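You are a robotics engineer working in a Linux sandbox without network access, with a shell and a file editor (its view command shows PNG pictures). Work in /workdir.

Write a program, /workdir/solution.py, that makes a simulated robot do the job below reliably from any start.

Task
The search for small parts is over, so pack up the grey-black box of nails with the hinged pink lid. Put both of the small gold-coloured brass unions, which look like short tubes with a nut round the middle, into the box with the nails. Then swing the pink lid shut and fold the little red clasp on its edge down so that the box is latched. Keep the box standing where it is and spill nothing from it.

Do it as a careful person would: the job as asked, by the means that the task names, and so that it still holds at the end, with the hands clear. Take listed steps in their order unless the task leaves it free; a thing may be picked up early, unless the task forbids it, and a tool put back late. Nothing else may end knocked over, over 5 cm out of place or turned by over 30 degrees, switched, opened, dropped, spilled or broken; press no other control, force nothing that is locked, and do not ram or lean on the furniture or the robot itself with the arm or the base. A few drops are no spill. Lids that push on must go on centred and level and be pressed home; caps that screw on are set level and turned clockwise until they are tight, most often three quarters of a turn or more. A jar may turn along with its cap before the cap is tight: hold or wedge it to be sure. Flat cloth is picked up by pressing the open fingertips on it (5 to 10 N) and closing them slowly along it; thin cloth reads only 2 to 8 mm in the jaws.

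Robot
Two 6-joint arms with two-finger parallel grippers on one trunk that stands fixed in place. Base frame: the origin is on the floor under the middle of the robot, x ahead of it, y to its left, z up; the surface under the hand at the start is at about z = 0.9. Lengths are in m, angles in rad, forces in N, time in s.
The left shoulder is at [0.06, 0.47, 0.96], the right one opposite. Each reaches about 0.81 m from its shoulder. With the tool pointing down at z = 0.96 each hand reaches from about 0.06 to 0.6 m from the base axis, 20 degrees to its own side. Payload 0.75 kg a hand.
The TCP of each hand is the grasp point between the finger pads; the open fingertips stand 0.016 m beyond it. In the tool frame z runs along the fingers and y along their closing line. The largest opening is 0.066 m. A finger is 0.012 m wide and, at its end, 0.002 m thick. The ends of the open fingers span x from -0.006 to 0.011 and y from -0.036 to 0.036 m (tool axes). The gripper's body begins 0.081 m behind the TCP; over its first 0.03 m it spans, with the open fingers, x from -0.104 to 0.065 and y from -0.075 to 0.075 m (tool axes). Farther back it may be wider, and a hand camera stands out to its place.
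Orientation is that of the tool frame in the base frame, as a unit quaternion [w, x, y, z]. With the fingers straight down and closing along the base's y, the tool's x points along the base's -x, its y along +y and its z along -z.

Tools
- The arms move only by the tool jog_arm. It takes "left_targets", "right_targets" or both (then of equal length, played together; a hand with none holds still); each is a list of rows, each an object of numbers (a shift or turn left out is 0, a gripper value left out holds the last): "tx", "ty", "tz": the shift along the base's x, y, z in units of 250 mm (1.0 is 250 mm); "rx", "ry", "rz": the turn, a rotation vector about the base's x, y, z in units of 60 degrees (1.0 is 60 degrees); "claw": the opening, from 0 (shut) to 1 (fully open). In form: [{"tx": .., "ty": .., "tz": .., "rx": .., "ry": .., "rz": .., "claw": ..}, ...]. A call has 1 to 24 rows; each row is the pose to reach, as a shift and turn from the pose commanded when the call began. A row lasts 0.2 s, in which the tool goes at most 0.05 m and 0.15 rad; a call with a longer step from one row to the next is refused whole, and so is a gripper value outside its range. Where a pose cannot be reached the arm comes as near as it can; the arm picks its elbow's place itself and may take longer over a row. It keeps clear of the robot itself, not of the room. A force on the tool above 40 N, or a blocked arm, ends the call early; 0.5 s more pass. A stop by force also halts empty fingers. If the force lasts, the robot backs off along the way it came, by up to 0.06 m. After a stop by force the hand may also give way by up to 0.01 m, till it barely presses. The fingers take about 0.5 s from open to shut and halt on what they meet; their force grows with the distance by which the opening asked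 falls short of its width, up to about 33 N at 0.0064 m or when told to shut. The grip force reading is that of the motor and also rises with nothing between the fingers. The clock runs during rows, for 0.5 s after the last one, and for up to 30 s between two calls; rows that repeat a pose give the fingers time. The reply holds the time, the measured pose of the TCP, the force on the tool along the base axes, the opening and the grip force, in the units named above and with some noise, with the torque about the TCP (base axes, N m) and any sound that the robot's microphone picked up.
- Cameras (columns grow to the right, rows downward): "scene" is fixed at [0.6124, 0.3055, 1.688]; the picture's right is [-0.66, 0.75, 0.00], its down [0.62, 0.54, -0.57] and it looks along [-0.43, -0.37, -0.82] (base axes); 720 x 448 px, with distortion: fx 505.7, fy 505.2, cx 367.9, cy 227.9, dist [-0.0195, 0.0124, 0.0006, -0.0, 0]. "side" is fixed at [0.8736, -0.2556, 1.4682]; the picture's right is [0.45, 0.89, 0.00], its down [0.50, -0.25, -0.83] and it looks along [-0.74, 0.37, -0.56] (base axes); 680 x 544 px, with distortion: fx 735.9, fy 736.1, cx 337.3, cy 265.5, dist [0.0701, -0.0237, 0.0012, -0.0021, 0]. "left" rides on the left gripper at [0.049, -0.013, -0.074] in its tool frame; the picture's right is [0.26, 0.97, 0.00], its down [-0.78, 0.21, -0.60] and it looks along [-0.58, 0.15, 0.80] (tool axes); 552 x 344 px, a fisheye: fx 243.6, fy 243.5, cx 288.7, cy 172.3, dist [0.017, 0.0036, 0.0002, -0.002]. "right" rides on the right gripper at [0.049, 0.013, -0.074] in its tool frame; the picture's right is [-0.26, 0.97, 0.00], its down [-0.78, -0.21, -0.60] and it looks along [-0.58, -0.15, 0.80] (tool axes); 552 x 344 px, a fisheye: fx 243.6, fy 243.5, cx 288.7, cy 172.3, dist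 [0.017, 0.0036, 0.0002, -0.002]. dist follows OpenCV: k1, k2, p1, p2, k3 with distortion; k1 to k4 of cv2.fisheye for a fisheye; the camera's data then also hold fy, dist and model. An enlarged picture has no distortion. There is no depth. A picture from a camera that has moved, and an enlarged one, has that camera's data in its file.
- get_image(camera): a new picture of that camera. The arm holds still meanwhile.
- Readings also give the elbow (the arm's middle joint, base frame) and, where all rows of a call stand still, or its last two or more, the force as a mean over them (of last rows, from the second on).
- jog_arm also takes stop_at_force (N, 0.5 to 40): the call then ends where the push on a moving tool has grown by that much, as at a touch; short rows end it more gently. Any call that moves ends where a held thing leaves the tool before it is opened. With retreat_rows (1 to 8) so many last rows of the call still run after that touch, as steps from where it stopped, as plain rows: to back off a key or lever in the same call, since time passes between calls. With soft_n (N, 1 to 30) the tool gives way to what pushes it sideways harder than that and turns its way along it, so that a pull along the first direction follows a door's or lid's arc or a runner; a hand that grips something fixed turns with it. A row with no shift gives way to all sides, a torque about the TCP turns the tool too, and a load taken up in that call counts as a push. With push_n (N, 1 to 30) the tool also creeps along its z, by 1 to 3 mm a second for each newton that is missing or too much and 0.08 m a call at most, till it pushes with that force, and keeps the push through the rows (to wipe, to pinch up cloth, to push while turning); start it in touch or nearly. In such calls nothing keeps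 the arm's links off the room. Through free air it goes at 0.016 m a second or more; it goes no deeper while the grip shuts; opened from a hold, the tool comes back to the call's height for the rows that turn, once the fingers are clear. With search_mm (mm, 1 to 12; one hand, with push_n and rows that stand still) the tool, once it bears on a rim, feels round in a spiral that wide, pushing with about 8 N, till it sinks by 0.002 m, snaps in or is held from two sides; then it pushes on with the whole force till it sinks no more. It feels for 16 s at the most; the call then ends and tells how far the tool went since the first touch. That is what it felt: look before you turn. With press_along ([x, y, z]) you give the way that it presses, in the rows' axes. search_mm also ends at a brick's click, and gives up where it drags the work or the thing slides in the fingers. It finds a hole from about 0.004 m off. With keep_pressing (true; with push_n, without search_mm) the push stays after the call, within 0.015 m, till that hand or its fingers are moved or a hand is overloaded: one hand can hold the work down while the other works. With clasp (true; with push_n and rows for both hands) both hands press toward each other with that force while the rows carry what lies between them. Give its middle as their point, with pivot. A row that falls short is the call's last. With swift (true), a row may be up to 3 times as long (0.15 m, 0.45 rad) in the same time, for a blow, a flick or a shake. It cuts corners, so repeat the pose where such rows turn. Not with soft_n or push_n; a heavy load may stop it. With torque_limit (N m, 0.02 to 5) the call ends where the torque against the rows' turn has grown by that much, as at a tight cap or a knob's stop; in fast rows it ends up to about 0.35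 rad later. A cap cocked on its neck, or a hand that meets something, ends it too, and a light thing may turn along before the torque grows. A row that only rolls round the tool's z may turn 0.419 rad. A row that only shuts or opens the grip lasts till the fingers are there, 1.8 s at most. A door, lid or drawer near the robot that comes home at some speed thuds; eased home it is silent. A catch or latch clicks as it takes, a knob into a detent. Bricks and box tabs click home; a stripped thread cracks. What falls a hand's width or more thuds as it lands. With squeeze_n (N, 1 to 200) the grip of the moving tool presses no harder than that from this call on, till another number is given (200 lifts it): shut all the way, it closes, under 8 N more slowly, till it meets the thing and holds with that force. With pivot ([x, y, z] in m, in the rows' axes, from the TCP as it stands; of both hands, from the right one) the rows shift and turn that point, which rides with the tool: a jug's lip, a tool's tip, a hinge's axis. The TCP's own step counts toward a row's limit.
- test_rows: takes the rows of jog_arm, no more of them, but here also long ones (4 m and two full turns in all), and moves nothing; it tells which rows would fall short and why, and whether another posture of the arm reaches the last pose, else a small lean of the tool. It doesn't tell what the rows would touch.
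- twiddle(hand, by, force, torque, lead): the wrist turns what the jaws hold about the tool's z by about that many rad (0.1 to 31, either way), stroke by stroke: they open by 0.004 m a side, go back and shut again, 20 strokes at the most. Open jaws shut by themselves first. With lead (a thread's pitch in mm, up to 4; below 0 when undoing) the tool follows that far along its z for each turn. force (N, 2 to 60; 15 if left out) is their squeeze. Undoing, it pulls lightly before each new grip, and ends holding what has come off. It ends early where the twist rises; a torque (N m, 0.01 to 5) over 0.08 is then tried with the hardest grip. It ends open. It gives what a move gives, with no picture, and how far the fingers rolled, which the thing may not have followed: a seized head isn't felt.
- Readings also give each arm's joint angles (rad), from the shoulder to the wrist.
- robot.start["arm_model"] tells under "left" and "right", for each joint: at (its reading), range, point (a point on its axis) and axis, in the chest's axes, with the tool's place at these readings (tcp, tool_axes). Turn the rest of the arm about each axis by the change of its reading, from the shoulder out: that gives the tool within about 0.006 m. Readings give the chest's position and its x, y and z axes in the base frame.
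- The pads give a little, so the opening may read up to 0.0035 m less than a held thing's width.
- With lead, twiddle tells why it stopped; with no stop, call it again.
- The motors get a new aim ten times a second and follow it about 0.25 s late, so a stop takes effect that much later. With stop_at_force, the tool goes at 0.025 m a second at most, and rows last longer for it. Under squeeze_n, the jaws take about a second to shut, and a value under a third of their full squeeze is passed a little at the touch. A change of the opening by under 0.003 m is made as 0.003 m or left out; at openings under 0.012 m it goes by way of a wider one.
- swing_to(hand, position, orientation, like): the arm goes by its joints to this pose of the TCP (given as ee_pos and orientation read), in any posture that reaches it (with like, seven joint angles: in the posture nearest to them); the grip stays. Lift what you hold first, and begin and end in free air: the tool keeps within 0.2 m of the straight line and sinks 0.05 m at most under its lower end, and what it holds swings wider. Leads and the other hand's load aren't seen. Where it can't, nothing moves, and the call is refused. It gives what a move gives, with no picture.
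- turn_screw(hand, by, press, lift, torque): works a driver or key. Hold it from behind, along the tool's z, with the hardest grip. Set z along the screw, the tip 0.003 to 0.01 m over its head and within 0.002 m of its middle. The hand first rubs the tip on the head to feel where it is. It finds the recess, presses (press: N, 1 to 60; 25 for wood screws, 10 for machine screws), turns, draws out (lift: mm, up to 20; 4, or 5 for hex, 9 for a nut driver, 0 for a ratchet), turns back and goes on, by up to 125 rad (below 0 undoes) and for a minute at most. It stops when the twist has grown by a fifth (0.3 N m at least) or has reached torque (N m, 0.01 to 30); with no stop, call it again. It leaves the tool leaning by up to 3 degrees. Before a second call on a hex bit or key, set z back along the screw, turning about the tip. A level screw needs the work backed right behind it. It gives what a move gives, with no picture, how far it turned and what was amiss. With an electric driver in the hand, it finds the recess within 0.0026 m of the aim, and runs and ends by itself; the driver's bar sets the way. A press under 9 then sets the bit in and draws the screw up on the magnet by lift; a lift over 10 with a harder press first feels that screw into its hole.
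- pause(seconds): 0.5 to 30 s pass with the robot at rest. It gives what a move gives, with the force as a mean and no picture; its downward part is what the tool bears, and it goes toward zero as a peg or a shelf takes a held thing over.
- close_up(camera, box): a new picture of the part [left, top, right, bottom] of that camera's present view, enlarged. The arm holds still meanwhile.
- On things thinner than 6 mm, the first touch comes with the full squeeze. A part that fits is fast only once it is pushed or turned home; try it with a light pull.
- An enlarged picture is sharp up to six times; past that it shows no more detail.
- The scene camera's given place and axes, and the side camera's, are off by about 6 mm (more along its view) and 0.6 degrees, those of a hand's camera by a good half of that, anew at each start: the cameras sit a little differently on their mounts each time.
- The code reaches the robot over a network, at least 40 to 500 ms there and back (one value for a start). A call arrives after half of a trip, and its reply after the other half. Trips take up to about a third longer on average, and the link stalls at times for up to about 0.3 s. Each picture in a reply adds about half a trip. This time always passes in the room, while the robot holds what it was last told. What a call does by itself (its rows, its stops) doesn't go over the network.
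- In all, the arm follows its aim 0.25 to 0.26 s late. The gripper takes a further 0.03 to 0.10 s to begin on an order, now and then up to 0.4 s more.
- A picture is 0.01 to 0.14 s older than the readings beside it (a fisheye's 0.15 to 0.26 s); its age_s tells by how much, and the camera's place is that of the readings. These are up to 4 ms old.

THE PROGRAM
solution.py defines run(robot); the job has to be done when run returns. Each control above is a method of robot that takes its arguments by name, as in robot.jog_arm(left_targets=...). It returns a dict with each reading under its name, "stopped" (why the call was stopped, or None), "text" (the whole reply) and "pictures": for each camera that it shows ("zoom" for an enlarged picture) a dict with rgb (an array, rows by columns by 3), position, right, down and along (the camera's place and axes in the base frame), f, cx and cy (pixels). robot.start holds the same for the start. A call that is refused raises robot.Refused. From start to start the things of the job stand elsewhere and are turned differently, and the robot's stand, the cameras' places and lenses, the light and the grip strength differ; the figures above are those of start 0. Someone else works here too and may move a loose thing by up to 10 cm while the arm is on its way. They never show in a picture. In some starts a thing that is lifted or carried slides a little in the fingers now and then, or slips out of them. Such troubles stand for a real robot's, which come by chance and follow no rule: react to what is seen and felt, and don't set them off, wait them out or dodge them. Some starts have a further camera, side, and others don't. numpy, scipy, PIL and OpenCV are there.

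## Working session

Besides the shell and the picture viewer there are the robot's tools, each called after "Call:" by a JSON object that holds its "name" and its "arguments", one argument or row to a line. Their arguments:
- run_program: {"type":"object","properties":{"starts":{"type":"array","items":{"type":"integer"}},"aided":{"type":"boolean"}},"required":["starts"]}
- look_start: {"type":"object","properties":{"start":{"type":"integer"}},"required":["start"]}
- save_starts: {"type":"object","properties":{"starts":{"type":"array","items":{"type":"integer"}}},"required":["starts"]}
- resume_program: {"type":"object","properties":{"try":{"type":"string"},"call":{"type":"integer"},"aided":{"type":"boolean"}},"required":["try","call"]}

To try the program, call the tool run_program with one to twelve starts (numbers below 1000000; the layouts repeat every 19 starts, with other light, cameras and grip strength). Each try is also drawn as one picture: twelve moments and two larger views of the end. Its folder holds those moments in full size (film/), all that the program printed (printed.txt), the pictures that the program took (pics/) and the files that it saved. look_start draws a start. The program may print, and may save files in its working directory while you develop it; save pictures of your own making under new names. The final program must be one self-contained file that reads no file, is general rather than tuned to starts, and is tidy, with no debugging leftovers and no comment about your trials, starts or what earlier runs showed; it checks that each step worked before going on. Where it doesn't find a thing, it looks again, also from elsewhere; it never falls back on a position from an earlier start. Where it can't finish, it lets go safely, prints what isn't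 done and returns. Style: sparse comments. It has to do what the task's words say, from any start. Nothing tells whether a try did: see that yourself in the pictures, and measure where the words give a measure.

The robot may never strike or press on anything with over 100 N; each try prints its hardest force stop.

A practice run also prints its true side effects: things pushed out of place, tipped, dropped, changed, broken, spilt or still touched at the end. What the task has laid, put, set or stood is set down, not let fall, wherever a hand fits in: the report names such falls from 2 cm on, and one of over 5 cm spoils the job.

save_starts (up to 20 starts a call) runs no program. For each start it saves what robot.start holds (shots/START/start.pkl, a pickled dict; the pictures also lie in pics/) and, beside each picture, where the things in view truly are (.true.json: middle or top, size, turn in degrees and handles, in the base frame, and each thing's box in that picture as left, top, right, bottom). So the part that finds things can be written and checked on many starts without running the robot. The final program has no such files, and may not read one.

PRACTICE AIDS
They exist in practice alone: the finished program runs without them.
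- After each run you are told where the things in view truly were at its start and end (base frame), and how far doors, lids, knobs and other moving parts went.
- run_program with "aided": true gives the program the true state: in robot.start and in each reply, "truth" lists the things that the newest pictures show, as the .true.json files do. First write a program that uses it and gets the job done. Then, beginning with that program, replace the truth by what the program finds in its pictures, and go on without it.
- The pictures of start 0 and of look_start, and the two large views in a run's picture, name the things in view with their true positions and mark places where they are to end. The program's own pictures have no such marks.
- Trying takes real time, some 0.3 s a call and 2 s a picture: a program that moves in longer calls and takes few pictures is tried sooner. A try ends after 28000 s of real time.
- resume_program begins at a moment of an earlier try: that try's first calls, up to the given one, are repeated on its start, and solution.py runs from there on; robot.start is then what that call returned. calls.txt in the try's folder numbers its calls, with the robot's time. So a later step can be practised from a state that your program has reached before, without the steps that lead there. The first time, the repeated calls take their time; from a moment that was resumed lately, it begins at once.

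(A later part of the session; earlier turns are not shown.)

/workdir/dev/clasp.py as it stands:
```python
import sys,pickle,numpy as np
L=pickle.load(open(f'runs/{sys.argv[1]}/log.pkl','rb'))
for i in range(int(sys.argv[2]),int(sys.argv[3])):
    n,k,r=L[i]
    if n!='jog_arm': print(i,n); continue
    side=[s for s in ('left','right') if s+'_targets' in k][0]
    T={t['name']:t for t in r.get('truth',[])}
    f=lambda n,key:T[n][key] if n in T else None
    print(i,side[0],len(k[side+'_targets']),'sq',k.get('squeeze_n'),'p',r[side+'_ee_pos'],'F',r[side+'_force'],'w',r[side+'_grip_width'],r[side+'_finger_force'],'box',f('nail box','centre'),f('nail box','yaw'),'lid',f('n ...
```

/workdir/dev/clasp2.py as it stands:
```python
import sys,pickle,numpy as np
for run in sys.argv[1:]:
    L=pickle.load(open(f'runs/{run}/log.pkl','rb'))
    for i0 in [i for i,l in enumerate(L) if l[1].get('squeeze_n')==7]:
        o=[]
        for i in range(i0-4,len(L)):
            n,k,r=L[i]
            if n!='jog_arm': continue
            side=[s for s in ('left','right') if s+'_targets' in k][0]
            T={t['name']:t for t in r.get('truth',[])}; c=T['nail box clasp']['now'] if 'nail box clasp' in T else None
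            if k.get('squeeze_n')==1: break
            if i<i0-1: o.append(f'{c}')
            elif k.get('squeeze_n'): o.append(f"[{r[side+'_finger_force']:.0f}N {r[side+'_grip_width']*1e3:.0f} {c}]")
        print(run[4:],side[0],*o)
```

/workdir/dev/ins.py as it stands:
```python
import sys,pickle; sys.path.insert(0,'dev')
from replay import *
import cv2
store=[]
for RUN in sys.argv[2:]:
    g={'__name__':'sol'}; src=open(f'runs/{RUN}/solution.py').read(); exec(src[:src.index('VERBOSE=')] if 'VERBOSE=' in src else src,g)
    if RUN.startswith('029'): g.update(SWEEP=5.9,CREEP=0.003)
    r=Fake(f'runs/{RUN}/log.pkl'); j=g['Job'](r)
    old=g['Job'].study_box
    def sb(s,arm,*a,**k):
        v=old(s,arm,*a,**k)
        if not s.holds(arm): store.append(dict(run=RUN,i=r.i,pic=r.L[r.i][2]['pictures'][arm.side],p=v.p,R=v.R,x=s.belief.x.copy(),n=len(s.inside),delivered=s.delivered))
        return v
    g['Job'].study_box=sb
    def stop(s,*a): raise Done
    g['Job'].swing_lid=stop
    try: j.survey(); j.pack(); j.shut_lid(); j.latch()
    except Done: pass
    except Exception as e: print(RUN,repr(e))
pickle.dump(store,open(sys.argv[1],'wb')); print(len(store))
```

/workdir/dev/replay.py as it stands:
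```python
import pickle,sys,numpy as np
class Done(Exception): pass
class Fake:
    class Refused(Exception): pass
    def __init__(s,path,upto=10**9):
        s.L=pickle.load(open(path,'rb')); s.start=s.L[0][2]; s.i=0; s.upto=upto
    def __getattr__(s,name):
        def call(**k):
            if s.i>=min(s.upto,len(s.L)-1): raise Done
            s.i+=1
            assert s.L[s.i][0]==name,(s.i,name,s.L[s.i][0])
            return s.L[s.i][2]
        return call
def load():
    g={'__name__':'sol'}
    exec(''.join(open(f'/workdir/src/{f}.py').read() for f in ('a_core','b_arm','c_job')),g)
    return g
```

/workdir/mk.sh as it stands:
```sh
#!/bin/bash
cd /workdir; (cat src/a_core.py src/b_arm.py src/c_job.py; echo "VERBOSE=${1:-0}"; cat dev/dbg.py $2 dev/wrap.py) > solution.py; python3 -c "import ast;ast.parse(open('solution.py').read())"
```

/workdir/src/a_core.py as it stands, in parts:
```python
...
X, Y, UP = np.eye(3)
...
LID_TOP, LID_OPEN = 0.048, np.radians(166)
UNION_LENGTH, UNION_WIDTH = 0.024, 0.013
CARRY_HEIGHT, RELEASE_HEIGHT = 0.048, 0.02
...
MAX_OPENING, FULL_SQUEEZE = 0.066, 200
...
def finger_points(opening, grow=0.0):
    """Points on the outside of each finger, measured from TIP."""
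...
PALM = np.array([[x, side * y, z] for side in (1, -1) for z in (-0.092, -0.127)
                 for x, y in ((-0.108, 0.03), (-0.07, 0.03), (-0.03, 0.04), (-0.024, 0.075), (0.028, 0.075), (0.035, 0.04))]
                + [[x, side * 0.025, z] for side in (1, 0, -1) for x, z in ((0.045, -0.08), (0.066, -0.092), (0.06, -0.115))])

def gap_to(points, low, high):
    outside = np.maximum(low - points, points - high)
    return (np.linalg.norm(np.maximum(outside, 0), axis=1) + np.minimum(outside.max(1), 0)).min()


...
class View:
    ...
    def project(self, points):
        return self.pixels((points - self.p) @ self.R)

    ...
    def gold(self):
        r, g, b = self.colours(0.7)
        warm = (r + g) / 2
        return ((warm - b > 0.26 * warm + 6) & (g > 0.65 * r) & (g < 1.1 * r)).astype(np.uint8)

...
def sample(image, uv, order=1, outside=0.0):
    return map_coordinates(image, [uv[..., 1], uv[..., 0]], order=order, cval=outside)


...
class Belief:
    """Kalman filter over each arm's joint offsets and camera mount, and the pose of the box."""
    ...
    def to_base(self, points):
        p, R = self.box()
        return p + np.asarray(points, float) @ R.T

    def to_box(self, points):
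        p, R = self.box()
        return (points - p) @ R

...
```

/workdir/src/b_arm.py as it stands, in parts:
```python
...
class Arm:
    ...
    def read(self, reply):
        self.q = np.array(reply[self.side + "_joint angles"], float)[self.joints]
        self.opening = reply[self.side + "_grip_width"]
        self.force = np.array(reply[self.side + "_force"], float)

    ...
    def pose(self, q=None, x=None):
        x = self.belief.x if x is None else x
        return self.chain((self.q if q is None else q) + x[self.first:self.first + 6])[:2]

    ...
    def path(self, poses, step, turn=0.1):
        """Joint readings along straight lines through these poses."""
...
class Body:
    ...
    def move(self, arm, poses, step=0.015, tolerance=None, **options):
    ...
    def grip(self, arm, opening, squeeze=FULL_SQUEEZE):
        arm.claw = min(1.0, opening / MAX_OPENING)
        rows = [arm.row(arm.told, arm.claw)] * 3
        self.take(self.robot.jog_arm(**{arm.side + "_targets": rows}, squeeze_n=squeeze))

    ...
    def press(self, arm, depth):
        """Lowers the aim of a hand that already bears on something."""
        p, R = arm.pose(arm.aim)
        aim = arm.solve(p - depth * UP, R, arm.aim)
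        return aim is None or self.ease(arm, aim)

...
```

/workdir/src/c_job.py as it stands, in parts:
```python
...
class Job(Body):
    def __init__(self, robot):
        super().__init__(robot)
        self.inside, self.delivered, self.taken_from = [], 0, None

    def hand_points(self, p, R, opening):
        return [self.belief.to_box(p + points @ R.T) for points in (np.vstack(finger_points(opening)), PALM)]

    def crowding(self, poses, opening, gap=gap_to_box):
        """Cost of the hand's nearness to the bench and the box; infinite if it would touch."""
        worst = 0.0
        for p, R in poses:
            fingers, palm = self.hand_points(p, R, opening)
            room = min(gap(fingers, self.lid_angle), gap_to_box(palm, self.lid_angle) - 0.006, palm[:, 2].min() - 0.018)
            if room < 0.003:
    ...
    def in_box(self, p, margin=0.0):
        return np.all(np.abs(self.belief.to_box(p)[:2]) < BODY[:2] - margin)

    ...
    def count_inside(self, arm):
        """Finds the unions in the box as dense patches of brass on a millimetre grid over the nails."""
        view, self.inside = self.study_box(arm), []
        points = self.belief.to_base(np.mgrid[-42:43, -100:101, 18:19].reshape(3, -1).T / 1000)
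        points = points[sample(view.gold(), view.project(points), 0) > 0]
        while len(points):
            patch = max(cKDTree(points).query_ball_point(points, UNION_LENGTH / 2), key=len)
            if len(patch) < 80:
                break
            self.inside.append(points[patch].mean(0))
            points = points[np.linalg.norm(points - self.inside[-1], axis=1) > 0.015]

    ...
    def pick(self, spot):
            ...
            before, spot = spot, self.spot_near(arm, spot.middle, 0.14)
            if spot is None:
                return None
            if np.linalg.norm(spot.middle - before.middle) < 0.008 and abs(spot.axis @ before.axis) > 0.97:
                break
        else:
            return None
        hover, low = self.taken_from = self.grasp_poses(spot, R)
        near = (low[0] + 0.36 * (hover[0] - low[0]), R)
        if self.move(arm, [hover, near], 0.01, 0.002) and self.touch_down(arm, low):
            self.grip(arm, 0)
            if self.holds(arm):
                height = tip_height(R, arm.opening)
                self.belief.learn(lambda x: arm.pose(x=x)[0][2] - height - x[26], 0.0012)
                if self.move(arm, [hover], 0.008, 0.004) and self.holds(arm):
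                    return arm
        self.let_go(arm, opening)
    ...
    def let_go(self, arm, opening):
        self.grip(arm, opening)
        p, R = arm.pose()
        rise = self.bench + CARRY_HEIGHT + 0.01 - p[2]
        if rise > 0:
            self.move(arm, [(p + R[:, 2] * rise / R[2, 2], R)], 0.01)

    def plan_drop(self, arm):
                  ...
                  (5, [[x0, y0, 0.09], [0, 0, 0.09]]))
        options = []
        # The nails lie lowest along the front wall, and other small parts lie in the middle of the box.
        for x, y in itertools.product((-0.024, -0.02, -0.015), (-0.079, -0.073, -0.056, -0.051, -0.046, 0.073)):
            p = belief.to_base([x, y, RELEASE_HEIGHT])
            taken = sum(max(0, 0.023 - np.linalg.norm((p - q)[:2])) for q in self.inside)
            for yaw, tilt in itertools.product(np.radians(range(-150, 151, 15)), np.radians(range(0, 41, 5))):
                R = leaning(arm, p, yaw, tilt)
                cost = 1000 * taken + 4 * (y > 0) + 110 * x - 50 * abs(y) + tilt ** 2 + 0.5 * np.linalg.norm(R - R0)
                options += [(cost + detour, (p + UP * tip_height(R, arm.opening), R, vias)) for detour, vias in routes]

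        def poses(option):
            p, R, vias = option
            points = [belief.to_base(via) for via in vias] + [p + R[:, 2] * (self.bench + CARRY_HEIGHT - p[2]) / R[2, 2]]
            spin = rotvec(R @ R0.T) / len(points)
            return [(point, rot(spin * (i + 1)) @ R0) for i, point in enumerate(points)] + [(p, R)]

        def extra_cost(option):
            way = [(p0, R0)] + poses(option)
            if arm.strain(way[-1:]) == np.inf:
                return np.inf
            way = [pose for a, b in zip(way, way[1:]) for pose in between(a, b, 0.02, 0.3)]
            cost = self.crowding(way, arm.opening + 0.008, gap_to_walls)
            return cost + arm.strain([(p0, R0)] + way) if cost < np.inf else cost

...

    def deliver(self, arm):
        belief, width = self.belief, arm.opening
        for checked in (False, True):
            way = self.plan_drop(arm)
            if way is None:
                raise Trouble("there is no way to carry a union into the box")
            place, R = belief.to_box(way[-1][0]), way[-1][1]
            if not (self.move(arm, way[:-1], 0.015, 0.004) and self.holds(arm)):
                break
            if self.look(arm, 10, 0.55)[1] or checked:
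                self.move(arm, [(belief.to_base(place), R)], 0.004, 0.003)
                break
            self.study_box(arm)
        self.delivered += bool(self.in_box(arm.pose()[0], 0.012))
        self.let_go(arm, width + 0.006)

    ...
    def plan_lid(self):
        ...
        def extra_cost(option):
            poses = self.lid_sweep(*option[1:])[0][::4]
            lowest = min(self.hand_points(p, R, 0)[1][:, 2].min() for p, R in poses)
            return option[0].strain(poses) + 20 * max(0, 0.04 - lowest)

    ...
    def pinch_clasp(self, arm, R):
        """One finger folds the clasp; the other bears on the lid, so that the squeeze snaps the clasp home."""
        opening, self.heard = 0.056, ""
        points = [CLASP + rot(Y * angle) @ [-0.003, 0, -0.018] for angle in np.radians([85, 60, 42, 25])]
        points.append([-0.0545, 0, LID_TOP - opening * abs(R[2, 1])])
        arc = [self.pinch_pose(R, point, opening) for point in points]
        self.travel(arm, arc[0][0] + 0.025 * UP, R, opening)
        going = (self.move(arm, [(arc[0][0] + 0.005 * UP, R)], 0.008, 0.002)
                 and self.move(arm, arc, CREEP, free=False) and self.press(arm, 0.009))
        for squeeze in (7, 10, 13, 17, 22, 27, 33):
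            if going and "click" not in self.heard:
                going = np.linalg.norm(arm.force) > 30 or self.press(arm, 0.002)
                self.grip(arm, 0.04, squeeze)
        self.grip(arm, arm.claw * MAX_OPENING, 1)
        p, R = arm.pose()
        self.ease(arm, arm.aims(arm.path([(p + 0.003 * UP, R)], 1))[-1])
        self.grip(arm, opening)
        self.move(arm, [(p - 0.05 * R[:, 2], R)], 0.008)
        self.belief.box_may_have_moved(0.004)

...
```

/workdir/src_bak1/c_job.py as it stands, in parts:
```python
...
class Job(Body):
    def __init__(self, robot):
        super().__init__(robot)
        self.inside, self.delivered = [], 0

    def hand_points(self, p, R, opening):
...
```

```bash
cd /workdir; python3 dev/clasp.py 034_start1 54 65 | cut -c1-150; python3 dev/clasp2.py $(cd runs; ls -d 034*); cat > dev/slide.py <<'E'
import sys,pickle,numpy as np
for run in sys.argv[1:]:
    L=pickle.load(open(f'runs/{run}/log.pkl','rb')); last=None; o=[]
    i7=[i for i,l in enumerate(L) if l[1].get('squeeze_n')==7][0]; i8=[i for i,l in enumerate(L) if l[1].get('squeeze_n')==8][0]
    for i,l in enumerate(L):
        b=[t for t in l[2].get('truth',[]) if t['name']=='nail box']
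        if not b: continue
        c=np.round(np.array(b[0]['centre'][:2])*1e3).astype(int)
        if last is not None and np.any(c!=last): o.append((f'C{i-i7:+d}' if i>i7-7 else f'L{i-i8:+d}' if i>i8-3 else f'U{i}')+':%d,%d'%tuple(c-last))
        last=c
    print(run,*o)
E
python3 dev/slide.py $(cd runs; ls -d 033* 034*)
```

```text
54 l 21 sq None p [0.3347, -0.0533, 0.9508] F [-10.0, 20.9, -3.1] w 0.0129 27.8 box [0.358, -0.03, 0.917] -90.0 lid 166.0 clasp 60.0
55 l 3 sq None p [0.3319, -0.0575, 0.9569] F [-1.9, 4.0, -8.4] w 0.0129 28.1 box [0.358, -0.03, 0.917] -90.0 lid 166.0 clasp 60.0
56 get_image
57 l 8 sq None p [0.3377, -0.0678, 0.9495] F [-5.7, 9.8, 7.6] w 0.0129 27.5 box [0.361, -0.036, 0.917] -89.0 lid 166.0 clasp 60.0
58 l 5 sq None p [0.3382, -0.0668, 0.9399] F [2.1, -6.7, 13.8] w 0.0116 28.2 box [0.36, -0.031, 0.917] -90.0 lid 166.0 clasp 60.0
59 l 3 sq None p [0.3385, -0.0659, 0.9398] F [-6.0, 9.6, 9.5] w 0.0116 28.1 box [0.359, -0.03, 0.917] -90.0 lid 166.0 clasp 60.0
60 l 3 sq None p [0.3387, -0.0658, 0.9393] F [0.4, -3.5, 15.2] w 0.0116 27.9 box [0.359, -0.03, 0.917] -90.0 lid 166.0 clasp 60.0
61 l 2 sq None p [0.3387, -0.0624, 0.9199] F [0.2, -1.6, 8.1] w 0.0116 27.8 box [0.357, -0.028, 0.917] -90.0 lid 166.0 clasp 60.0
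62 l 3 sq 200 p [0.3384, -0.062, 0.9206] F [2.1, -3.4, 9.6] w 0.0178 0.1 box [0.357, -0.026, 0.917] -90.0 lid 166.0 clasp 60.0
63 l 7 sq None p [0.3289, -0.0419, 0.9579] F [10.5, -20.1, 0.1] w 0.0185 0.1 box [0.355, -0.021, 0.917] -90.0 lid 166.0 clasp 60.0
64 l 10 sq None p [0.3181, 0.0246, 1.0667] F [9.8, -18.4, 5.9] w 0.066 0.2 box [0.355, -0.021, 0.917] -90.0 lid 166.0 clasp 60.0
start1 r 60.0 21.9 21.1 [7N 51 9.2] [8N 50 8.7] [13N 50 6.8] [17N 47 -0.0]
start10 r 59.9 16.1 15.2 [6N 53 9.0] [8N 53 8.0] [11N 52 6.7] [16N 50 -0.0]
start12 r 60.0 22.6 22.6 [4N 51 10.1] [8N 50 7.9] [11N 49 6.5] [15N 46 -0.0]
start17 r 60.0 20.1 19.0 [5N 51 8.2] [9N 48 -0.0]
start18 r 60.0 18.3 17.8 [7N 52 7.4] [9N 49 -0.0]
start5 r 59.9 19.9 19.6 [6N 52 9.1] [8N 51 7.8] [12N 51 7.0] [15N 48 -0.0]
start6 r 60.0 22.9 22.6 [7N 56 22.5] [8N 50 8.3] [11N 49 6.9] [16N 46 -0.0]
start7 r 60.0 12.3 11.8 [6N 55 8.7] [10N 55 7.4] [12N 54 6.4] [16N 52 -0.0]
033_start1 U42:-1,0 L+0:2,-2 L+2:0,-1 C-2:2,2 C-1:1,1 C+9:0,1 C+11:1,0 C+27:1,1 C+28:1,1 C+29:-1,0 C+36:0,1 C+43:1,0
033_start11 U37:-1,0 L+0:1,-2 C-2:2,1 C-1:0,1 C+10:2,0
033_start13 U40:-1,0 L+0:1,-1 L+1:1,-1 C-2:2,1 C-1:0,1 C+2:1,0 C+3:0,1 C+6:2,-1
033_start14 U37:-1,0 L+0:1,-2 L+1:1,-1 C-2:3,1 C+2:0,1 C+8:1,1 C+10:-1,0 C+12:2,0
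033_start15 L+0:0,-2 L+1:1,0 L+2:-1,0 C-3:1,0 C-2:1,2 C+0:1,0 C+3:0,1 C+5:-1,0 C+8:1,0
033_start16 U38:-1,0 L+0:0,-2 L+1:1,-1 C-2:2,2 C+3:0,1 C+6:2,-1
033_start3 U37:-1,0 L+0:1,-1 L+1:0,-1 C-2:1,1 C-1:1,1 C+0:0,1
033_start4 U65:-2,-1 U66:-1,0 U67:0,-1 U70:-1,0 L+0:1,-2 L+1:1,0 L+2:0,-1 C-3:0,1 C-2:2,2 C+7:2,0
034_start1 U36:-1,0 U57:3,-6 U58:-1,5 U59:-1,1 U61:-2,2 U62:0,2 U63:-2,5 L+0:-1,-2 C-3:1,0 C-2:3,1 C+8:2,-1 C+9:1,0
034_start10 L+0:1,-2 L+1:0,-1 C-3:1,0 C-2:2,2 C-1:1,1 C+0:0,-1 C+2:0,1 C+8:1,-1 C+9:2,0
034_start12 L+0:0,-1 L+1:1,-1 C-2:3,2 C+8:1,0
034_start17 U43:-1,0 L+0:1,-3 L+1:1,0 C-2:3,1 C+0:0,1 C+4:4,-1
034_start18 L+0:0,-2 C-3:1,0 C-2:2,2 C-1:1,0 C+4:5,0
034_start5 L+0:0,-1 L+1:1,-1 C-3:1,1 C-2:3,1 C-1:0,1 C+2:1,0 C+8:3,0
034_start6 U56:-1,0 L+0:1,-1 L+1:1,-1 C-2:3,2 C-1:1,0 C+8:3,-1
034_start7 U36:-1,0 L+0:1,-2 L+1:1,-1 C-2:3,2 C-1:1,0 C+7:1,1 C+8:5,0
```

```bash
cd /workdir; (OMP_NUM_THREADS=1 python3 dev/ins.py dev/insC.pkl $(cd runs; ls -d 033_*) &  OMP_NUM_THREADS=1 python3 dev/ins.py dev/insD.pkl $(cd runs; ls -d 034_*); wait)
cat > dev/ins3.py <<'E'
import sys,pickle; sys.path.insert(0,'dev')
from replay import *
globals().update(load())
S=sum((pickle.load(open(f'dev/ins{f}.pkl','rb')) for f in 'ABCD'),[]); D=[]
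for s in S:
    v=View(s['pic']); v.p,v.R=s['p'],s['R']; b=Belief(); b.x=s['x']
    P=b.to_base(np.mgrid[-42:43,-100:101,18:19].reshape(3,-1).T/1000)
    D.append((s['run'],s['delivered'],P[sample(v.gold(),v.project(P),0)>0]))
for rp,re in ((12,15),(10,14),(10,15),(9,14),(9,15),(8,14),(8,15)):
    true,false=[],[]
    for run,n,P in D:
        o=[]
        while len(P) and len(o)<3:
            patch=max(cKDTree(P).query_ball_point(P,rp/1e3),key=len); o.append(len(patch))
            P=P[np.linalg.norm(P-P[patch].mean(0),axis=1)>re/1e3]
        o+=[0,0,0]
        if run!='033_start1' or n<2: true+=o[:n]
        if n<2: false.append(o[n])
    print(rp,re,sorted(true)[:8],sorted(false)[-6:],len(true),len(false))
E
python3 dev/ins3.py
```

```text
57
56
12 15 [45, 69, 92, 98, 105, 123, 126, 128] [2, 2, 3, 4, 8, 8] 136 141
10 14 [72, 93, 96, 97, 103, 123, 124, 126] [9, 10, 18, 26, 28, 32] 136 141
10 15 [56, 93, 96, 97, 103, 110, 112, 120] [2, 3, 12, 18, 18, 19] 136 141
9 14 [78, 80, 84, 87, 90, 102, 108, 110] [19, 23, 27, 28, 35, 46] 136 141
9 15 [77, 78, 80, 84, 85, 87, 105, 108] [10, 16, 17, 19, 23, 34] 136 141
8 14 [66, 69, 70, 70, 81, 86, 95, 99] [30, 32, 33, 36, 43, 54] 136 141
8 15 [66, 68, 69, 70, 70, 84, 93, 96] [20, 22, 23, 24, 31, 44] 136 141
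```

```bash
cd /workdir; python3 - <<'E'
def sub(f,a,b):
    s=open(f).read(); assert s.count(a)==1,(f,a,s.count(a)); open(f,'w').write(s.replace(a,b)) 
A,B,C='src/a_core.py','src/b_arm.py','src/c_job.py'
sub(C,"query_ball_point(points, UNION_LENGTH / 2), key=len)\n            if len(patch) < 80:","query_ball_point(points, 0.01), key=len)\n            if len(patch) < 60:")
sub(C,"self.inside[-1], axis=1) > 0.015]","self.inside[-1], axis=1) > 0.014]")
sub(C,'''    def hand_points(self, p, R, opening):
        return [self.belief.to_box(p + points @ R.T) for points in (np.vstack(finger_points(opening)), PALM)]

    def crowding(self, poses, opening, gap=gap_to_box):
        """Cost of the hand's nearness to the bench and the box; infinite if it would touch."""
        worst = 0.0
        for p, R in poses:
            fingers, palm = self.hand_points(p, R, opening)
''','''    def crowding(self, poses, opening, load=(), gap=gap_to_box):
        """Cost of the hand's nearness to the bench and the box; infinite if it would touch."""
        worst, parts = 0.0, (np.vstack([*finger_points(opening), *load]), PALM)
        for p, R in poses:
            fingers, palm = (self.belief.to_box(p + points @ R.T) for points in parts)
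''')
sub(C,"lowest = min(self.hand_points(p, R, 0)[1][:, 2].min() for p, R in poses)","lowest = min((p + PALM @ R.T)[:, 2].min() for p, R in poses) - self.bench")
sub(C,"self.inside, self.delivered, self.taken_from = [], 0, None","self.inside, self.delivered = [], 0\n        self.taken_from = self.load = None")
sub(C,"""        near = (low[0]""","""        self.load = (union_points(spot) - low[0]) @ R
        near = (low[0]""")
sub(C,"self.crowding(way, arm.opening + 0.008, gap_to_walls)","self.crowding(way, arm.opening + 0.008, self.load, gap_to_walls)")
sub(C,"+ [p + R[:, 2] * (self.bench + CARRY_HEIGHT - p[2]) / R[2, 2]]","+ [p + UP * (self.bench + CARRY_HEIGHT - p[2])]")
sub(C,"110 * x - 50 * abs(y)","130 * x - 50 * abs(y)")
sub(C,"""                self.move(arm, [(belief.to_base(place), R)], 0.004, 0.003)
""","""                self.lower(arm, belief.to_base(place), R)
""")
sub(C,"""    def deliver(self, arm):""","""    def lower(self, arm, p, R):
        if self.move(arm, [(p, R)], 0.004, free=False):
            short = arm.pose()[0][2] - p[2]
            if 0.002 < short < 0.008:
                self.press(arm, short)

    def deliver(self, arm):""")
sub(C,"""        rise = self.bench + CARRY_HEIGHT + 0.01 - p[2]
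        if rise > 0:
            self.move(arm, [(p + R[:, 2] * rise / R[2, 2], R)], 0.01)""","""        rise, way = self.bench + CARRY_HEIGHT + 0.01 - p[2], UP if self.in_box(p) else -R[:, 2]
        if rise > 0:
            self.move(arm, [(p + way * rise / way[2], R)], 0.01)""")
sub(C,"""        self.grip(arm, arm.claw * MAX_OPENING, 1)
""","""        self.grip(arm, arm.claw * MAX_OPENING, 1)
        arm.claw = arm.opening / MAX_OPENING
""")
sub(C,"[-0.0545, 0, LID_TOP","[-0.055, 0, LID_TOP")
sub(A,"""def gap_to(points, low, high):""","""def union_points(spot):
    around = 0.005 * np.vstack([np.eye(3), -np.eye(3)])
    return np.vstack([spot.middle + along * spot.axis + around for along in (-0.008, 0.008)])


def gap_to(points, low, high):""")
E
./mk.sh -1
```

```text
(no output)
```

Call:
{"name": "run_program", "arguments": {
  "starts": [1,7,18,9,2,8],
  "aided": true
}}

```text
start 1: the program ran to its end; ended at 216 s after 111 calls; force stops 0; side effects: none; picture: runs/035_start1/film.png
truly, at the start (base frame, m): brass union middle [0.385, 0.223, 0.906], turned -132.0 degrees; nail box middle [0.359, -0.03, 0.917], turned -90.0 degrees; brass union middle [0.351, -0.216, 0.906], turned 177.0 degrees; nail box lid middle [0.454, -0.03, 0.935], turned to 166.0 degrees (shut 0.0, open 166.0); nail box clasp middle [0.507, -0.03, 0.953], turned to 60.0 degrees (shut 0.0, open 60.0); rusty nail middle [0.339, 0.034, 0.914], turned -65.0 degrees; rusty nail middle [0.343, 0.025, 0.917], turned -128.0 degrees; rusty nail middle [0.359, 0.033, 0.916], turned 45.0 degrees; rusty nail middle [0.328, 0.032, 0.906], turned -88.0 degrees; rusty nail middle [0.338, 0.03, 0.909], turned -124.0 degrees; rusty nail middle [0.352, 0.029, 0.913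], turned 120.0 degrees; rusty nail middle [0.349, 0.029, 0.91], turned 67.0 degrees; rusty nail middle [0.339, 0.03, 0.906], turned 93.0 degrees; rusty nail middle [0.366, 0.027, 0.913], turned -77.0 degrees; rusty nail middle [0.348, 0.027, 0.906], turned -85.0 degrees; rusty nail middle [0.358, 0.029, 0.909], turned -106.0 degrees
truly, at the end (base frame, m): brass union middle [0.337, -0.075, 0.917], turned -179.0 degrees; nail box middle [0.363, -0.032, 0.917], turned -91.0 degrees; nail box lid middle [0.364, -0.032, 0.946], turned to -0.0 degrees (shut 0.0, open 166.0); nail box clasp middle [0.317, -0.031, 0.933], turned to -0.0 degrees (shut 0.0, open 60.0); vice jaw middle [0.234, -0.65, 0.97], slid to 0.0 (shut 0.0, open 0.08); vice screw bar middle [0.16, -0.65, 0.946], turned to 0.0 degrees (shut 0.0, open 200.0); counting scale tare button middle [0.584, -0.205, 0.919], slid to -0.0 (shut 0.0, open 0.002); steel parts dish middle [0.65, -0.37, 0.921], turned -90.0 degrees; sponge middle [0.65, -0.55, 0.916]
truly, parts that move: nail box lid turns from 0 (shut) to 166 (open) degrees: 166 at the start, -0 to 166 on the way, -0 at the end; nail box clasp turns from 0 (shut) to 60 (open) degrees: 60 at the start, -0 to 60 on the way, -0 at the end; vice jaw slides from 0 (shut) to 80 (open) mm: 0 at the start, 0 to 0 on the way, 0 at the end; vice screw bar turns from 0 (shut) to 200 (open) degrees: 0 at the start, 0 to 0 on the way, 0 at the end; counting scale tare button slides from 0 (shut) to 2 (open) mm: -0 at the start, -0 to -0 on the way, -0 at the end
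   N 41 [-16,-66,10] 46->22
[42] let_go r w0.0129 at [-23.4 -72.6  18. ] tilt 0 [([26, 253, 6], 48), ([-22, -74, 26], 173)] -> [([27, 253, 6], 48), ([-25, -74, 15], 178)]
[45] count_inside [array([-31.3, -70.3,  18. ])]
[66] let_go l w0.0129 at [-24.7 -46.1  24.3] tilt 26 [([-25, -42, 31], 2), ([-25, -74, 15], 178)] -> [([-26, -43, 17], 2), ([-26, -74, 15], 178)]
[69] count_inside [array([-26.5, -40.4,  18. ]), array([-25.5, -68. ,  18. ])]
   >> 80 ['heard: thud']
   N 87 [-1,6,16] 18->64
   N 94 [-1,6,16] 18->61
   N 97 [-1,6,16] 18->55
   >> 103 ['heard: click']
   N 105 [-1,6,16] 18->23
[110] clasp_angle 1
   N 111 [24,-66,13] 81->107 [2,-61,10] 32->56
Both unions are in the box, and the box is shut and latched.

start 7: the program ran to its end; ended at 232 s after 117 calls; force stops 0; side effects: none; picture: runs/035_start7/film.png
truly, at the start (base frame, m): brass union middle [0.459, 0.125, 0.906], turned 20.0 degrees; nail box middle [0.359, -0.03, 0.917], turned -90.0 degrees; brass union middle [0.496, -0.213, 0.906], turned 62.0 degrees; nail box lid middle [0.454, -0.03, 0.935], turned to 166.0 degrees (shut 0.0, open 166.0); nail box clasp middle [0.507, -0.03, 0.953], turned to 60.0 degrees (shut 0.0, open 60.0); rusty nail middle [0.339, 0.034, 0.914], turned -65.0 degrees; rusty nail middle [0.343, 0.025, 0.917], turned -128.0 degrees; rusty nail middle [0.328, 0.032, 0.906], turned -88.0 degrees; rusty nail middle [0.359, 0.033, 0.916], turned 45.0 degrees; rusty nail middle [0.338, 0.03, 0.909], turned -124.0 degrees; rusty nail middle [0.357, -0.095, 0.913], turned 116.0 degrees; rusty nail middle [0.343, -0.096, 0.91], turned -120.0 degrees; rusty nail middle [0.352, 0.029, 0.913], turned 120.0 degrees; rusty nail middle [0.349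, 0.029, 0.91], turned 67.0 degrees; rusty nail middle [0.339, 0.03, 0.906], turned 93.0 degrees; rusty nail middle [0.364, -0.092, 0.913], turned -69.0 degrees
truly, at the end (base frame, m): brass union middle [0.336, -0.106, 0.915], turned 3.0 degrees; nail box middle [0.364, -0.031, 0.917], turned -91.0 degrees; brass union middle [0.349, -0.077, 0.919], turned 8.0 degrees; nail box lid middle [0.365, -0.031, 0.946], turned to -0.0 degrees (shut 0.0, open 166.0); nail box clasp middle [0.317, -0.03, 0.933], turned to -0.0 degrees (shut 0.0, open 60.0); vice jaw middle [0.234, -0.65, 0.97], slid to 0.0 (shut 0.0, open 0.08); vice screw bar middle [0.16, -0.65, 0.946], turned to 0.0 degrees (shut 0.0, open 200.0); rusty nail middle [0.357, -0.097, 0.915], turned 114.0 degrees; rusty nail middle [0.348, -0.098, 0.909], turned -117.0 degrees; rusty nail middle [0.346, -0.094, 0.906], turned 90.0 degrees; rusty nail middle [0.378, -0.096, 0.912], turned 97.0 degrees; rusty nail middle [0.336, -0.093, 0.906], turned -88.0 degrees; rusty nail middle [0.365, -0.093, 0.906], turned 93.0 degrees; rusty nail middle [0.367, -0.09, 0.912], turned -68.0 degrees; rusty nail middle [0.365, -0.092, 0.909], turned -107.0 degrees; rusty nail middle [0.356, -0.091, 0.906], turned -85.0 degrees
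truly, parts that move: nail box lid turns from 0 (shut) to 166 (open) degrees: 166 at the start, -0 to 166 on the way, -0 at the end; nail box clasp turns from 0 (shut) to 60 (open) degrees: 60 at the start, -0 to 60 on the way, -0 at the end; vice jaw slides from 0 (shut) to 80 (open) mm: 0 at the start, 0 to 0 on the way, 0 at the end; vice screw bar turns from 0 (shut) to 200 (open) degrees: 0 at the start, 0 to 0 on the way, 0 at the end; counting scale tare button slides from 0 (shut) to 2 (open) mm: -0 at the start, -0 to -0 on the way, -0 at the end
   N 38 [2,-61,10] 32->56
[39] let_go l w0.013 at [-21.6 -76.6  22.2] tilt 30 [([-22, -74, 28], 179), ([137, -183, 6], 62)] -> [([-26, -76, 15], 3), ([138, -183, 6], 62)]
[42] count_inside [array([-25.5, -69.4,  18. ])]
   N 71 [-4,-56,9] 66->44
[72] let_go r w0.0132 at [-13.7 -45.2  19.3] tilt 0 [([-26, -76, 15], 3), ([-10, -47, 26], 11)] -> [([-26, -76, 15], 5), ([-10, -46, 19], 11)]
[75] count_inside [array([-13.7, -45.7,  18. ]), array([-24.2, -74.3,  18. ])]
   >> 87 ['heard: thud']
   N 90 [-1,6,16] 18->74
   N 103 [-1,6,16] 18->82
   >> 108 ['heard: click']
   N 109 [-1,6,16] 18->79
   N 111 [-9,-2,9] 3->51 [-15,-5,9] 8->45 [7,6,15] 13->35
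[116] clasp_angle 6
Both unions are in the box, and the box is shut and latched.

start 18: the program ran to its end; ended at 284 s after 113 calls; force stops 0; side effects: none; picture: runs/035_start18/film.png
truly, at the start (base frame, m): brass union middle [0.543, 0.136, 0.906], turned 24.0 degrees; nail box middle [0.409, -0.08, 0.917], turned -90.0 degrees; brass union middle [0.441, -0.314, 0.906], turned -34.0 degrees; nail box lid middle [0.504, -0.08, 0.935], turned to 166.0 degrees (shut 0.0, open 166.0); nail box clasp middle [0.557, -0.08, 0.953], turned to 60.0 degrees (shut 0.0, open 60.0); rusty nail middle [0.382, -0.143, 0.906], turned -87.0 degrees; rusty nail middle [0.393, -0.146, 0.91], turned -120.0 degrees; rusty nail middle [0.391, -0.144, 0.906], turned 91.0 degrees; rusty nail middle [0.387, -0.129, 0.91], turned -128.0 degrees; rusty nail middle [0.407, -0.145, 0.913], turned 116.0 degrees; rusty nail middle [0.389, -0.016, 0.914], turned -65.0 degrees; rusty nail middle [0.393, -0.025, 0.917], turned -128.0 degrees; rusty nail middle [0.405, -0.136, 0.909], turned 67.0 degrees; rusty nail middle [0.378, -0.018, 0.906], turned -88.0 degrees; rusty nail middle [0.397, -0.136, 0.906], turned -82.0 degrees; rusty nail middle [0.414, -0.142, 0.913], turned -69.0 degrees
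truly, at the end (base frame, m): brass union middle [0.397, -0.14, 0.916], turned -33.0 degrees; nail box middle [0.414, -0.081, 0.917], turned -91.0 degrees; brass union middle [0.387, -0.154, 0.914], turned -13.0 degrees; nail box lid middle [0.415, -0.082, 0.946], turned to -0.0 degrees (shut 0.0, open 166.0); nail box clasp middle [0.367, -0.08, 0.933], turned to -0.0 degrees (shut 0.0, open 60.0); vice jaw middle [0.285, -0.7, 0.97], slid to 0.0 (shut 0.0, open 0.08); rusty nail middle [0.411, -0.149, 0.912], turned 113.0 degrees; rusty nail middle [0.4, -0.148, 0.91], turned -111.0 degrees; rusty nail middle [0.396, -0.145, 0.906], turned 91.0 degrees; rusty nail middle [0.386, -0.143, 0.906], turned -86.0 degrees; vice screw bar middle [0.21, -0.7, 0.946], turned to 0.0 degrees (shut 0.0, open 200.0); rusty nail middle [0.428, -0.147, 0.912], turned 97.0 degrees; rusty nail middle [0.417, -0.143, 0.912], turned -70.0 degrees; rusty nail middle [0.405, -0.142, 0.906], turned -84.0 degrees; rusty nail middle [0.41, -0.137, 0.909], turned 69.0 degrees; rusty nail middle [0.414, -0.142, 0.909], turned -108.0 degrees
truly, parts that move: nail box lid turns from 0 (shut) to 166 (open) degrees: 166 at the start, -0 to 166 on the way, -0 at the end; nail box clasp turns from 0 (shut) to 60 (open) degrees: 60 at the start, -0 to 60 on the way, -0 at the end; vice jaw slides from 0 (shut) to 80 (open) mm: 0 at the start, 0 to 0 on the way, 0 at the end; vice screw bar turns from 0 (shut) to 200 (open) degrees: 0 at the start, 0 to 0 on the way, 0 at the end
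   N 35 [2,-61,10] 32->57
[36] let_go r w0.0125 at [-24.  -73.2  19.3] tilt 0 [([134, 216, 6], 24), ([-23, -75, 25], 164)] -> [([134, 216, 6], 24), ([-26, -73, 15], 168)]
[39] count_inside [array([-25.5, -72. ,  18. ])]
[67] let_go l w0.0114 at [-19.4 -50.8  26.5] tilt 40 [([-13, -53, 29], 153), ([-26, -73, 15], 168)] -> [([-14, -59, 16], 149), ([-25, -73, 14], 167)]
[70] count_inside [array([-22.3, -53.7,  18. ]), array([-20.8, -72.2,  18. ]), array([ -5.5, -64.1,  18. ])]
   >> 82 ['heard: thud']
   LOOK FAILED l False [(63, 68, 0.1), (101, 130, 1.0)] box [407.1 -80.8 899.8] 0.3
   N 91 [-4,-56,9] 66->45
   N 92 [-1,6,16] 18->147
   N 100 [-1,6,16] 18->140
   N 101 [-1,6,16] 18->125
   >> 104 ['heard: click']
   N 107 [-1,6,16] 18->121
[112] clasp_angle 1
Both unions are in the box, and the box is shut and latched.

start 9: the program ran to its end; ended at 253 s after 107 calls; force stops 0; side effects: none; picture: runs/035_start9/film.png
truly, at the start (base frame, m): brass union middle [0.335, 0.156, 0.906], turned 113.0 degrees; nail box middle [0.359, -0.03, 0.917], turned -90.0 degrees; brass union middle [0.381, -0.324, 0.906], turned 123.0 degrees; nail box lid middle [0.454, -0.03, 0.935], turned to 166.0 degrees (shut 0.0, open 166.0); nail box clasp middle [0.507, -0.03, 0.953], turned to 60.0 degrees (shut 0.0, open 60.0); rusty nail middle [0.339, 0.034, 0.914], turned -65.0 degrees; rusty nail middle [0.343, 0.025, 0.917], turned -128.0 degrees; rusty nail middle [0.359, 0.033, 0.916], turned 45.0 degrees; rusty nail middle [0.328, 0.032, 0.906], turned -88.0 degrees; rusty nail middle [0.338, 0.03, 0.909], turned -124.0 degrees; rusty nail middle [0.352, 0.03, 0.913], turned 120.0 degrees; rusty nail middle [0.349, 0.029, 0.91], turned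 67.0 degrees; rusty nail middle [0.339, 0.03, 0.906], turned 93.0 degrees; rusty nail middle [0.366, 0.027, 0.913], turned -77.0 degrees; rusty nail middle [0.348, 0.027, 0.906], turned -85.0 degrees; rusty nail middle [0.358, 0.029, 0.909], turned -106.0 degrees
truly, at the end (base frame, m): brass union middle [0.335, -0.103, 0.917], turned 177.0 degrees; nail box middle [0.364, -0.032, 0.917], turned -91.0 degrees; brass union middle [0.336, -0.078, 0.916], turned 177.0 degrees; nail box lid middle [0.365, -0.032, 0.946], turned to -0.0 degrees (shut 0.0, open 166.0); nail box clasp middle [0.317, -0.031, 0.933], turned to -0.0 degrees (shut 0.0, open 60.0); vice jaw middle [0.235, -0.65, 0.97], slid to 0.0 (shut 0.0, open 0.08); vice screw bar middle [0.16, -0.65, 0.946], turned to 0.0 degrees (shut 0.0, open 200.0); rusty nail middle [0.361, -0.099, 0.912], turned 117.0 degrees; rusty nail middle [0.345, -0.095, 0.906], turned 90.0 degrees; rusty nail middle [0.344, -0.094, 0.909], turned -128.0 degrees; rusty nail middle [0.378, -0.097, 0.912], turned 96.0 degrees; rusty nail middle [0.336, -0.094, 0.906], turned -88.0 degrees; rusty nail middle [0.368, -0.093, 0.912], turned -69.0 degrees; rusty nail middle [0.389, -0.1, 0.912], turned -121.0 degrees; rusty nail middle [0.359, -0.088, 0.909], turned 70.0 degrees; rusty nail middle [0.364, -0.092, 0.909], turned -106.0 degrees
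truly, parts that move: nail box lid turns from 0 (shut) to 166 (open) degrees: 166 at the start, -0 to 166 on the way, -0 at the end; nail box clasp turns from 0 (shut) to 60 (open) degrees: 60 at the start, -0 to 60 on the way, -0 at the end; vice jaw slides from 0 (shut) to 80 (open) mm: 0 at the start, 0 to 0 on the way, 0 at the end; vice screw bar turns from 0 (shut) to 200 (open) degrees: 0 at the start, 0 to 0 on the way, 0 at the end; counting scale tare button slides from 0 (shut) to 2 (open) mm: -0 at the start, -0 to -0 on the way, -0 at the end
   N 39 [-16,-66,10] 46->2 [-4,-56,9] 66->7 [2,-61,10] 32->56
[40] let_go l w0.0129 at [-19.9 -78.6  26.3] tilt 35 [([-20, -74, 35], 166), ([22, -294, 6], 123)] -> [([-27, -72, 16], 179), ([22, -294, 6], 123)]
[43] count_inside [array([-25. , -71.1,  18. ])]
[64] let_go r w0.0129 at [-24.2 -46.4  19.5] tilt 0 [([-27, -72, 16], 179), ([-23, -48, 27], 175)] -> [([-27, -71, 17], 179), ([-25, -47, 16], 178)]
[67] count_inside [array([-27.9, -70.3,  18. ]), array([-31.2, -48.6,  18. ])]
   >> 78 ['heard: thud']
   N 84 [24,-66,13] 81->108
   N 85 [-1,6,16] 18->61
   N 95 [-1,6,16] 18->55
   >> 99 ['heard: click']
   N 101 [-1,6,16] 18->35
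[106] clasp_angle 1
Both unions are in the box, and the box is shut and latched.

start 2: the program ran to its end; ended at 224 s after 102 calls; force stops 0; side effects: none; picture: runs/035_start2/film.png
truly, at the start (base frame, m): brass union middle [0.33, 0.119, 0.906], turned -164.0 degrees; nail box middle [0.359, -0.03, 0.917], turned -90.0 degrees; brass union middle [0.463, -0.224, 0.906], turned -179.0 degrees; nail box lid middle [0.454, -0.03, 0.935], turned to 166.0 degrees (shut 0.0, open 166.0); nail box clasp middle [0.507, -0.03, 0.953], turned to 60.0 degrees (shut 0.0, open 60.0); rusty nail middle [0.339, 0.034, 0.914], turned -65.0 degrees; rusty nail middle [0.343, 0.025, 0.917], turned -128.0 degrees; rusty nail middle [0.337, -0.079, 0.91], turned -128.0 degrees; rusty nail middle [0.332, -0.093, 0.906], turned -87.0 degrees; rusty nail middle [0.343, -0.096, 0.91], turned -120.0 degrees; rusty nail middle [0.328, 0.032, 0.906], turned -88.0 degrees; rusty nail middle [0.359, 0.033, 0.916], turned 45.0 degrees; rusty nail middle [0.338, 0.03, 0.909], turned -124.0 degrees; rusty nail middle [0.341, -0.094, 0.906], turned 91.0 degrees; rusty nail middle [0.357, -0.095, 0.913], turned 116.0 degrees; rusty nail middle [0.352, 0.03, 0.913], turned 120.0 degrees
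truly, at the end (base frame, m): brass union middle [0.334, -0.109, 0.913], turned 178.0 degrees; nail box middle [0.362, -0.032, 0.917], turned -91.0 degrees; brass union middle [0.336, -0.081, 0.917], turned 172.0 degrees; nail box lid middle [0.363, -0.032, 0.946], turned to -0.0 degrees (shut 0.0, open 166.0); nail box clasp middle [0.316, -0.031, 0.933], turned to -0.0 degrees (shut 0.0, open 60.0); vice jaw middle [0.235, -0.65, 0.97], slid to 0.0 (shut 0.0, open 0.08); vice screw bar middle [0.16, -0.65, 0.946], turned to 0.0 degrees (shut 0.0, open 200.0); rusty nail middle [0.359, -0.098, 0.912], turned 118.0 degrees; rusty nail middle [0.344, -0.098, 0.909], turned -106.0 degrees; rusty nail middle [0.346, -0.096, 0.906], turned 92.0 degrees; rusty nail middle [0.377, -0.098, 0.912], turned 96.0 degrees; rusty nail middle [0.335, -0.094, 0.906], turned -88.0 degrees; rusty nail middle [0.364, -0.094, 0.906], turned 93.0 degrees; rusty nail middle [0.366, -0.093, 0.912], turned -67.0 degrees; rusty nail middle [0.388, -0.1, 0.912], turned -122.0 degrees; rusty nail middle [0.363, -0.093, 0.909], turned -105.0 degrees
truly, parts that move: nail box lid turns from 0 (shut) to 166 (open) degrees: 166 at the start, -0 to 166 on the way, -0 at the end; nail box clasp turns from 0 (shut) to 60 (open) degrees: 60 at the start, -0 to 60 on the way, -0 at the end; vice jaw slides from 0 (shut) to 80 (open) mm: 0 at the start, 0 to 0 on the way, 0 at the end; vice screw bar turns from 0 (shut) to 200 (open) degrees: 0 at the start, 0 to 0 on the way, 0 at the end; counting scale tare button slides from 0 (shut) to 2 (open) mm: -0 at the start, -0 to -0 on the way, -0 at the end
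   N 35 [2,-61,10] 32->56
[36] let_go l w0.0113 at [-24.3 -78.6  24.6] tilt 30 [([-24, -76, 28], 11), ([104, -194, 6], 1)] -> [([-26, -77, 14], 179), ([105, -194, 6], 1)]
[39] count_inside [array([-25.1, -74. ,  18. ])]
   N 58 [-2,-65,13] 4->48
[59] let_go r w0.0129 at [-21.1 -50.9  19.3] tilt 0 [([-26, -77, 14], 179), ([-19, -52, 27], 174)] -> [([-26, -77, 14], 179), ([-25, -50, 17], 172)]
[62] count_inside [array([-29.7, -75.2,  18. ]), array([-31.8, -50.4,  18. ])]
   N 63 [24,-66,13] 81->106
   >> 74 ['heard: thud']
   N 84 [-1,6,16] 18->27
   N 90 [-1,6,16] 18->37
   >> 94 ['heard: click']
   N 96 [-1,6,16] 18->32
[101] clasp_angle 1
Both unions are in the box, and the box is shut and latched.

start 8: the program ran to its end; ended at 284 s after 112 calls; force stops 0; side effects: none; picture: runs/035_start8/film.png
truly, at the start (base frame, m): brass union middle [0.295, 0.067, 0.906], turned 93.0 degrees; nail box middle [0.358, -0.08, 0.917], turned -90.0 degrees; brass union middle [0.367, -0.244, 0.906], turned 104.0 degrees; nail box lid middle [0.454, -0.08, 0.935], turned to 166.0 degrees (shut 0.0, open 166.0); nail box clasp middle [0.507, -0.08, 0.953], turned to 60.0 degrees (shut 0.0, open 60.0); rusty nail middle [0.357, -0.145, 0.913], turned 116.0 degrees; rusty nail middle [0.343, -0.146, 0.91], turned -120.0 degrees; rusty nail middle [0.339, -0.016, 0.914], turned -65.0 degrees; rusty nail middle [0.337, -0.129, 0.91], turned -128.0 degrees; rusty nail middle [0.343, -0.025, 0.917], turned -128.0 degrees; rusty nail middle [0.332, -0.143, 0.906], turned -87.0 degrees; rusty nail middle [0.364, -0.142, 0.913], turned -69.0 degrees; rusty nail middle [0.341, -0.144, 0.906], turned 91.0 degrees; rusty nail middle [0.355, -0.136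, 0.909], turned 67.0 degrees; rusty nail middle [0.359, -0.017, 0.916], turned 45.0 degrees; rusty nail middle [0.361, -0.141, 0.91], turned -104.0 degrees
truly, at the end (base frame, m): brass union middle [0.336, -0.154, 0.915], turned 161.0 degrees; nail box middle [0.364, -0.081, 0.917], turned -92.0 degrees; brass union middle [0.341, -0.135, 0.918], turned 167.0 degrees; nail box lid middle [0.365, -0.081, 0.946], turned to -0.0 degrees (shut 0.0, open 166.0); nail box clasp middle [0.317, -0.08, 0.933], turned to -0.0 degrees (shut 0.0, open 60.0); vice jaw middle [0.234, -0.7, 0.97], slid to 0.0 (shut 0.0, open 0.08); rusty nail middle [0.361, -0.147, 0.912], turned 115.0 degrees; rusty nail middle [0.347, -0.147, 0.909], turned -119.0 degrees; rusty nail middle [0.345, -0.144, 0.906], turned 90.0 degrees; rusty nail middle [0.336, -0.143, 0.906], turned -88.0 degrees; rusty nail middle [0.378, -0.147, 0.912], turned 95.0 degrees; rusty nail middle [0.367, -0.143, 0.912], turned -69.0 degrees; rusty nail middle [0.365, -0.144, 0.906], turned 93.0 degrees; rusty nail middle [0.387, -0.149, 0.912], turned -128.0 degrees; rusty nail middle [0.359, -0.137, 0.909], turned 70.0 degrees; rusty nail middle [0.364, -0.142, 0.909], turned -106.0 degrees
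truly, parts that move: nail box lid turns from 0 (shut) to 166 (open) degrees: 166 at the start, -0 to 166 on the way, -0 at the end; nail box clasp turns from 0 (shut) to 60 (open) degrees: 60 at the start, -0 to 60 on the way, -0 at the end; vice jaw slides from 0 (shut) to 80 (open) mm: 0 at the start, 0 to 0 on the way, 0 at the end
[40] let_go l w0.013 at [-21.9 -77.3  25.8] tilt 40 [([-22, -74, 32], 166), ([9, -164, 6], 104)] -> [([-26, -76, 16], 159), ([9, -164, 6], 104)]
[43] count_inside [array([-25.6, -74.8,  18. ])]
[62] let_go r w0.013 at [-18.9 -51.6  19.6] tilt 0 [([-26, -76, 16], 159), ([-18, -52, 27], 170)] -> [([-25, -74, 15], 162), ([-18, -53, 19], 169)]
[66] count_inside [array([-19.7, -52.3,  18. ]), array([-22.4, -72.7,  18. ])]
   N 67 [24,-66,13] 81->107
   >> 79 ['heard: thud']
   N 85 [2,-61,10] 32->56
   N 86 [-1,6,16] 18->61
   N 95 [-1,6,16] 18->54
   >> 103 ['heard: click']
   N 105 [-1,6,16] 18->51
[111] clasp_angle 2
Both unions are in the box, and the box is shut and latched.
```

```bash
cd /workdir; cat > dev/prof.py <<'E'
import sys,time; sys.path.insert(0,'dev')
from replay import *
for RUN in sys.argv[1:]:
    g=load(); r=Fake(f'runs/{RUN}/log.pkl'); T={}
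    for n in ('plan_drop','plan_grasp','plan_lid','plan_pinch','viewpoint','find_box','look'):
        def w(old,n):
            def f(s,*a,**k):
                t=time.process_time(); x=old(s,*a,**k); T.setdefault(n,[]).append(round(time.process_time()-t,1)); return x
            return f
        setattr(g['Job'],n,w(getattr(g['Job'],n),n))
    try: g['run'](r)
    except Done: pass
    print(RUN,T)
E
OMP_NUM_THREADS=1 python3 dev/prof.py 035_start8 & OMP_NUM_THREADS=1 python3 dev/prof.py 035_start18; wait
```

```text
Both unions are in the box, and the box is shut and latched.
035_start18 {'find_box': [0.3], 'viewpoint': [0.8, 1.2, 0.7, 0.7, 0.0, 0.7, 0.1, 1.3, 1.3, 1.3, 0.8, 0.5, 0.5], 'look': [0.4, 0.5, 0.4, 0.4, 0.4, 0.2, 0.3, 0.4, 0.4, 0.3, 0.3, 0.3, 0.4, 0.4, 0.3, 0.3, 0.3, 0.3], 'plan_grasp': [0.1, 0.1, 0.2], 'plan_drop': [3.3, 11.6], 'plan_lid': [0.2], 'plan_pinch': [0.0]}
Both unions are in the box, and the box is shut and latched.
035_start8 {'find_box': [0.3], 'viewpoint': [1.0, 1.2, 0.5, 0.6, 0.0, 1.2, 0.0, 0.6, 1.2, 1.2, 0.5, 0.5], 'look': [0.4, 0.4, 0.4, 0.4, 0.4, 0.3, 0.3, 0.4, 0.4, 0.3, 0.2, 0.4, 0.4, 0.4, 0.4, 0.4], 'plan_grasp': [0.1, 0.1], 'plan_drop': [22.0, 6.9], 'plan_lid': [0.1], 'plan_pinch': [0.0]}
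```

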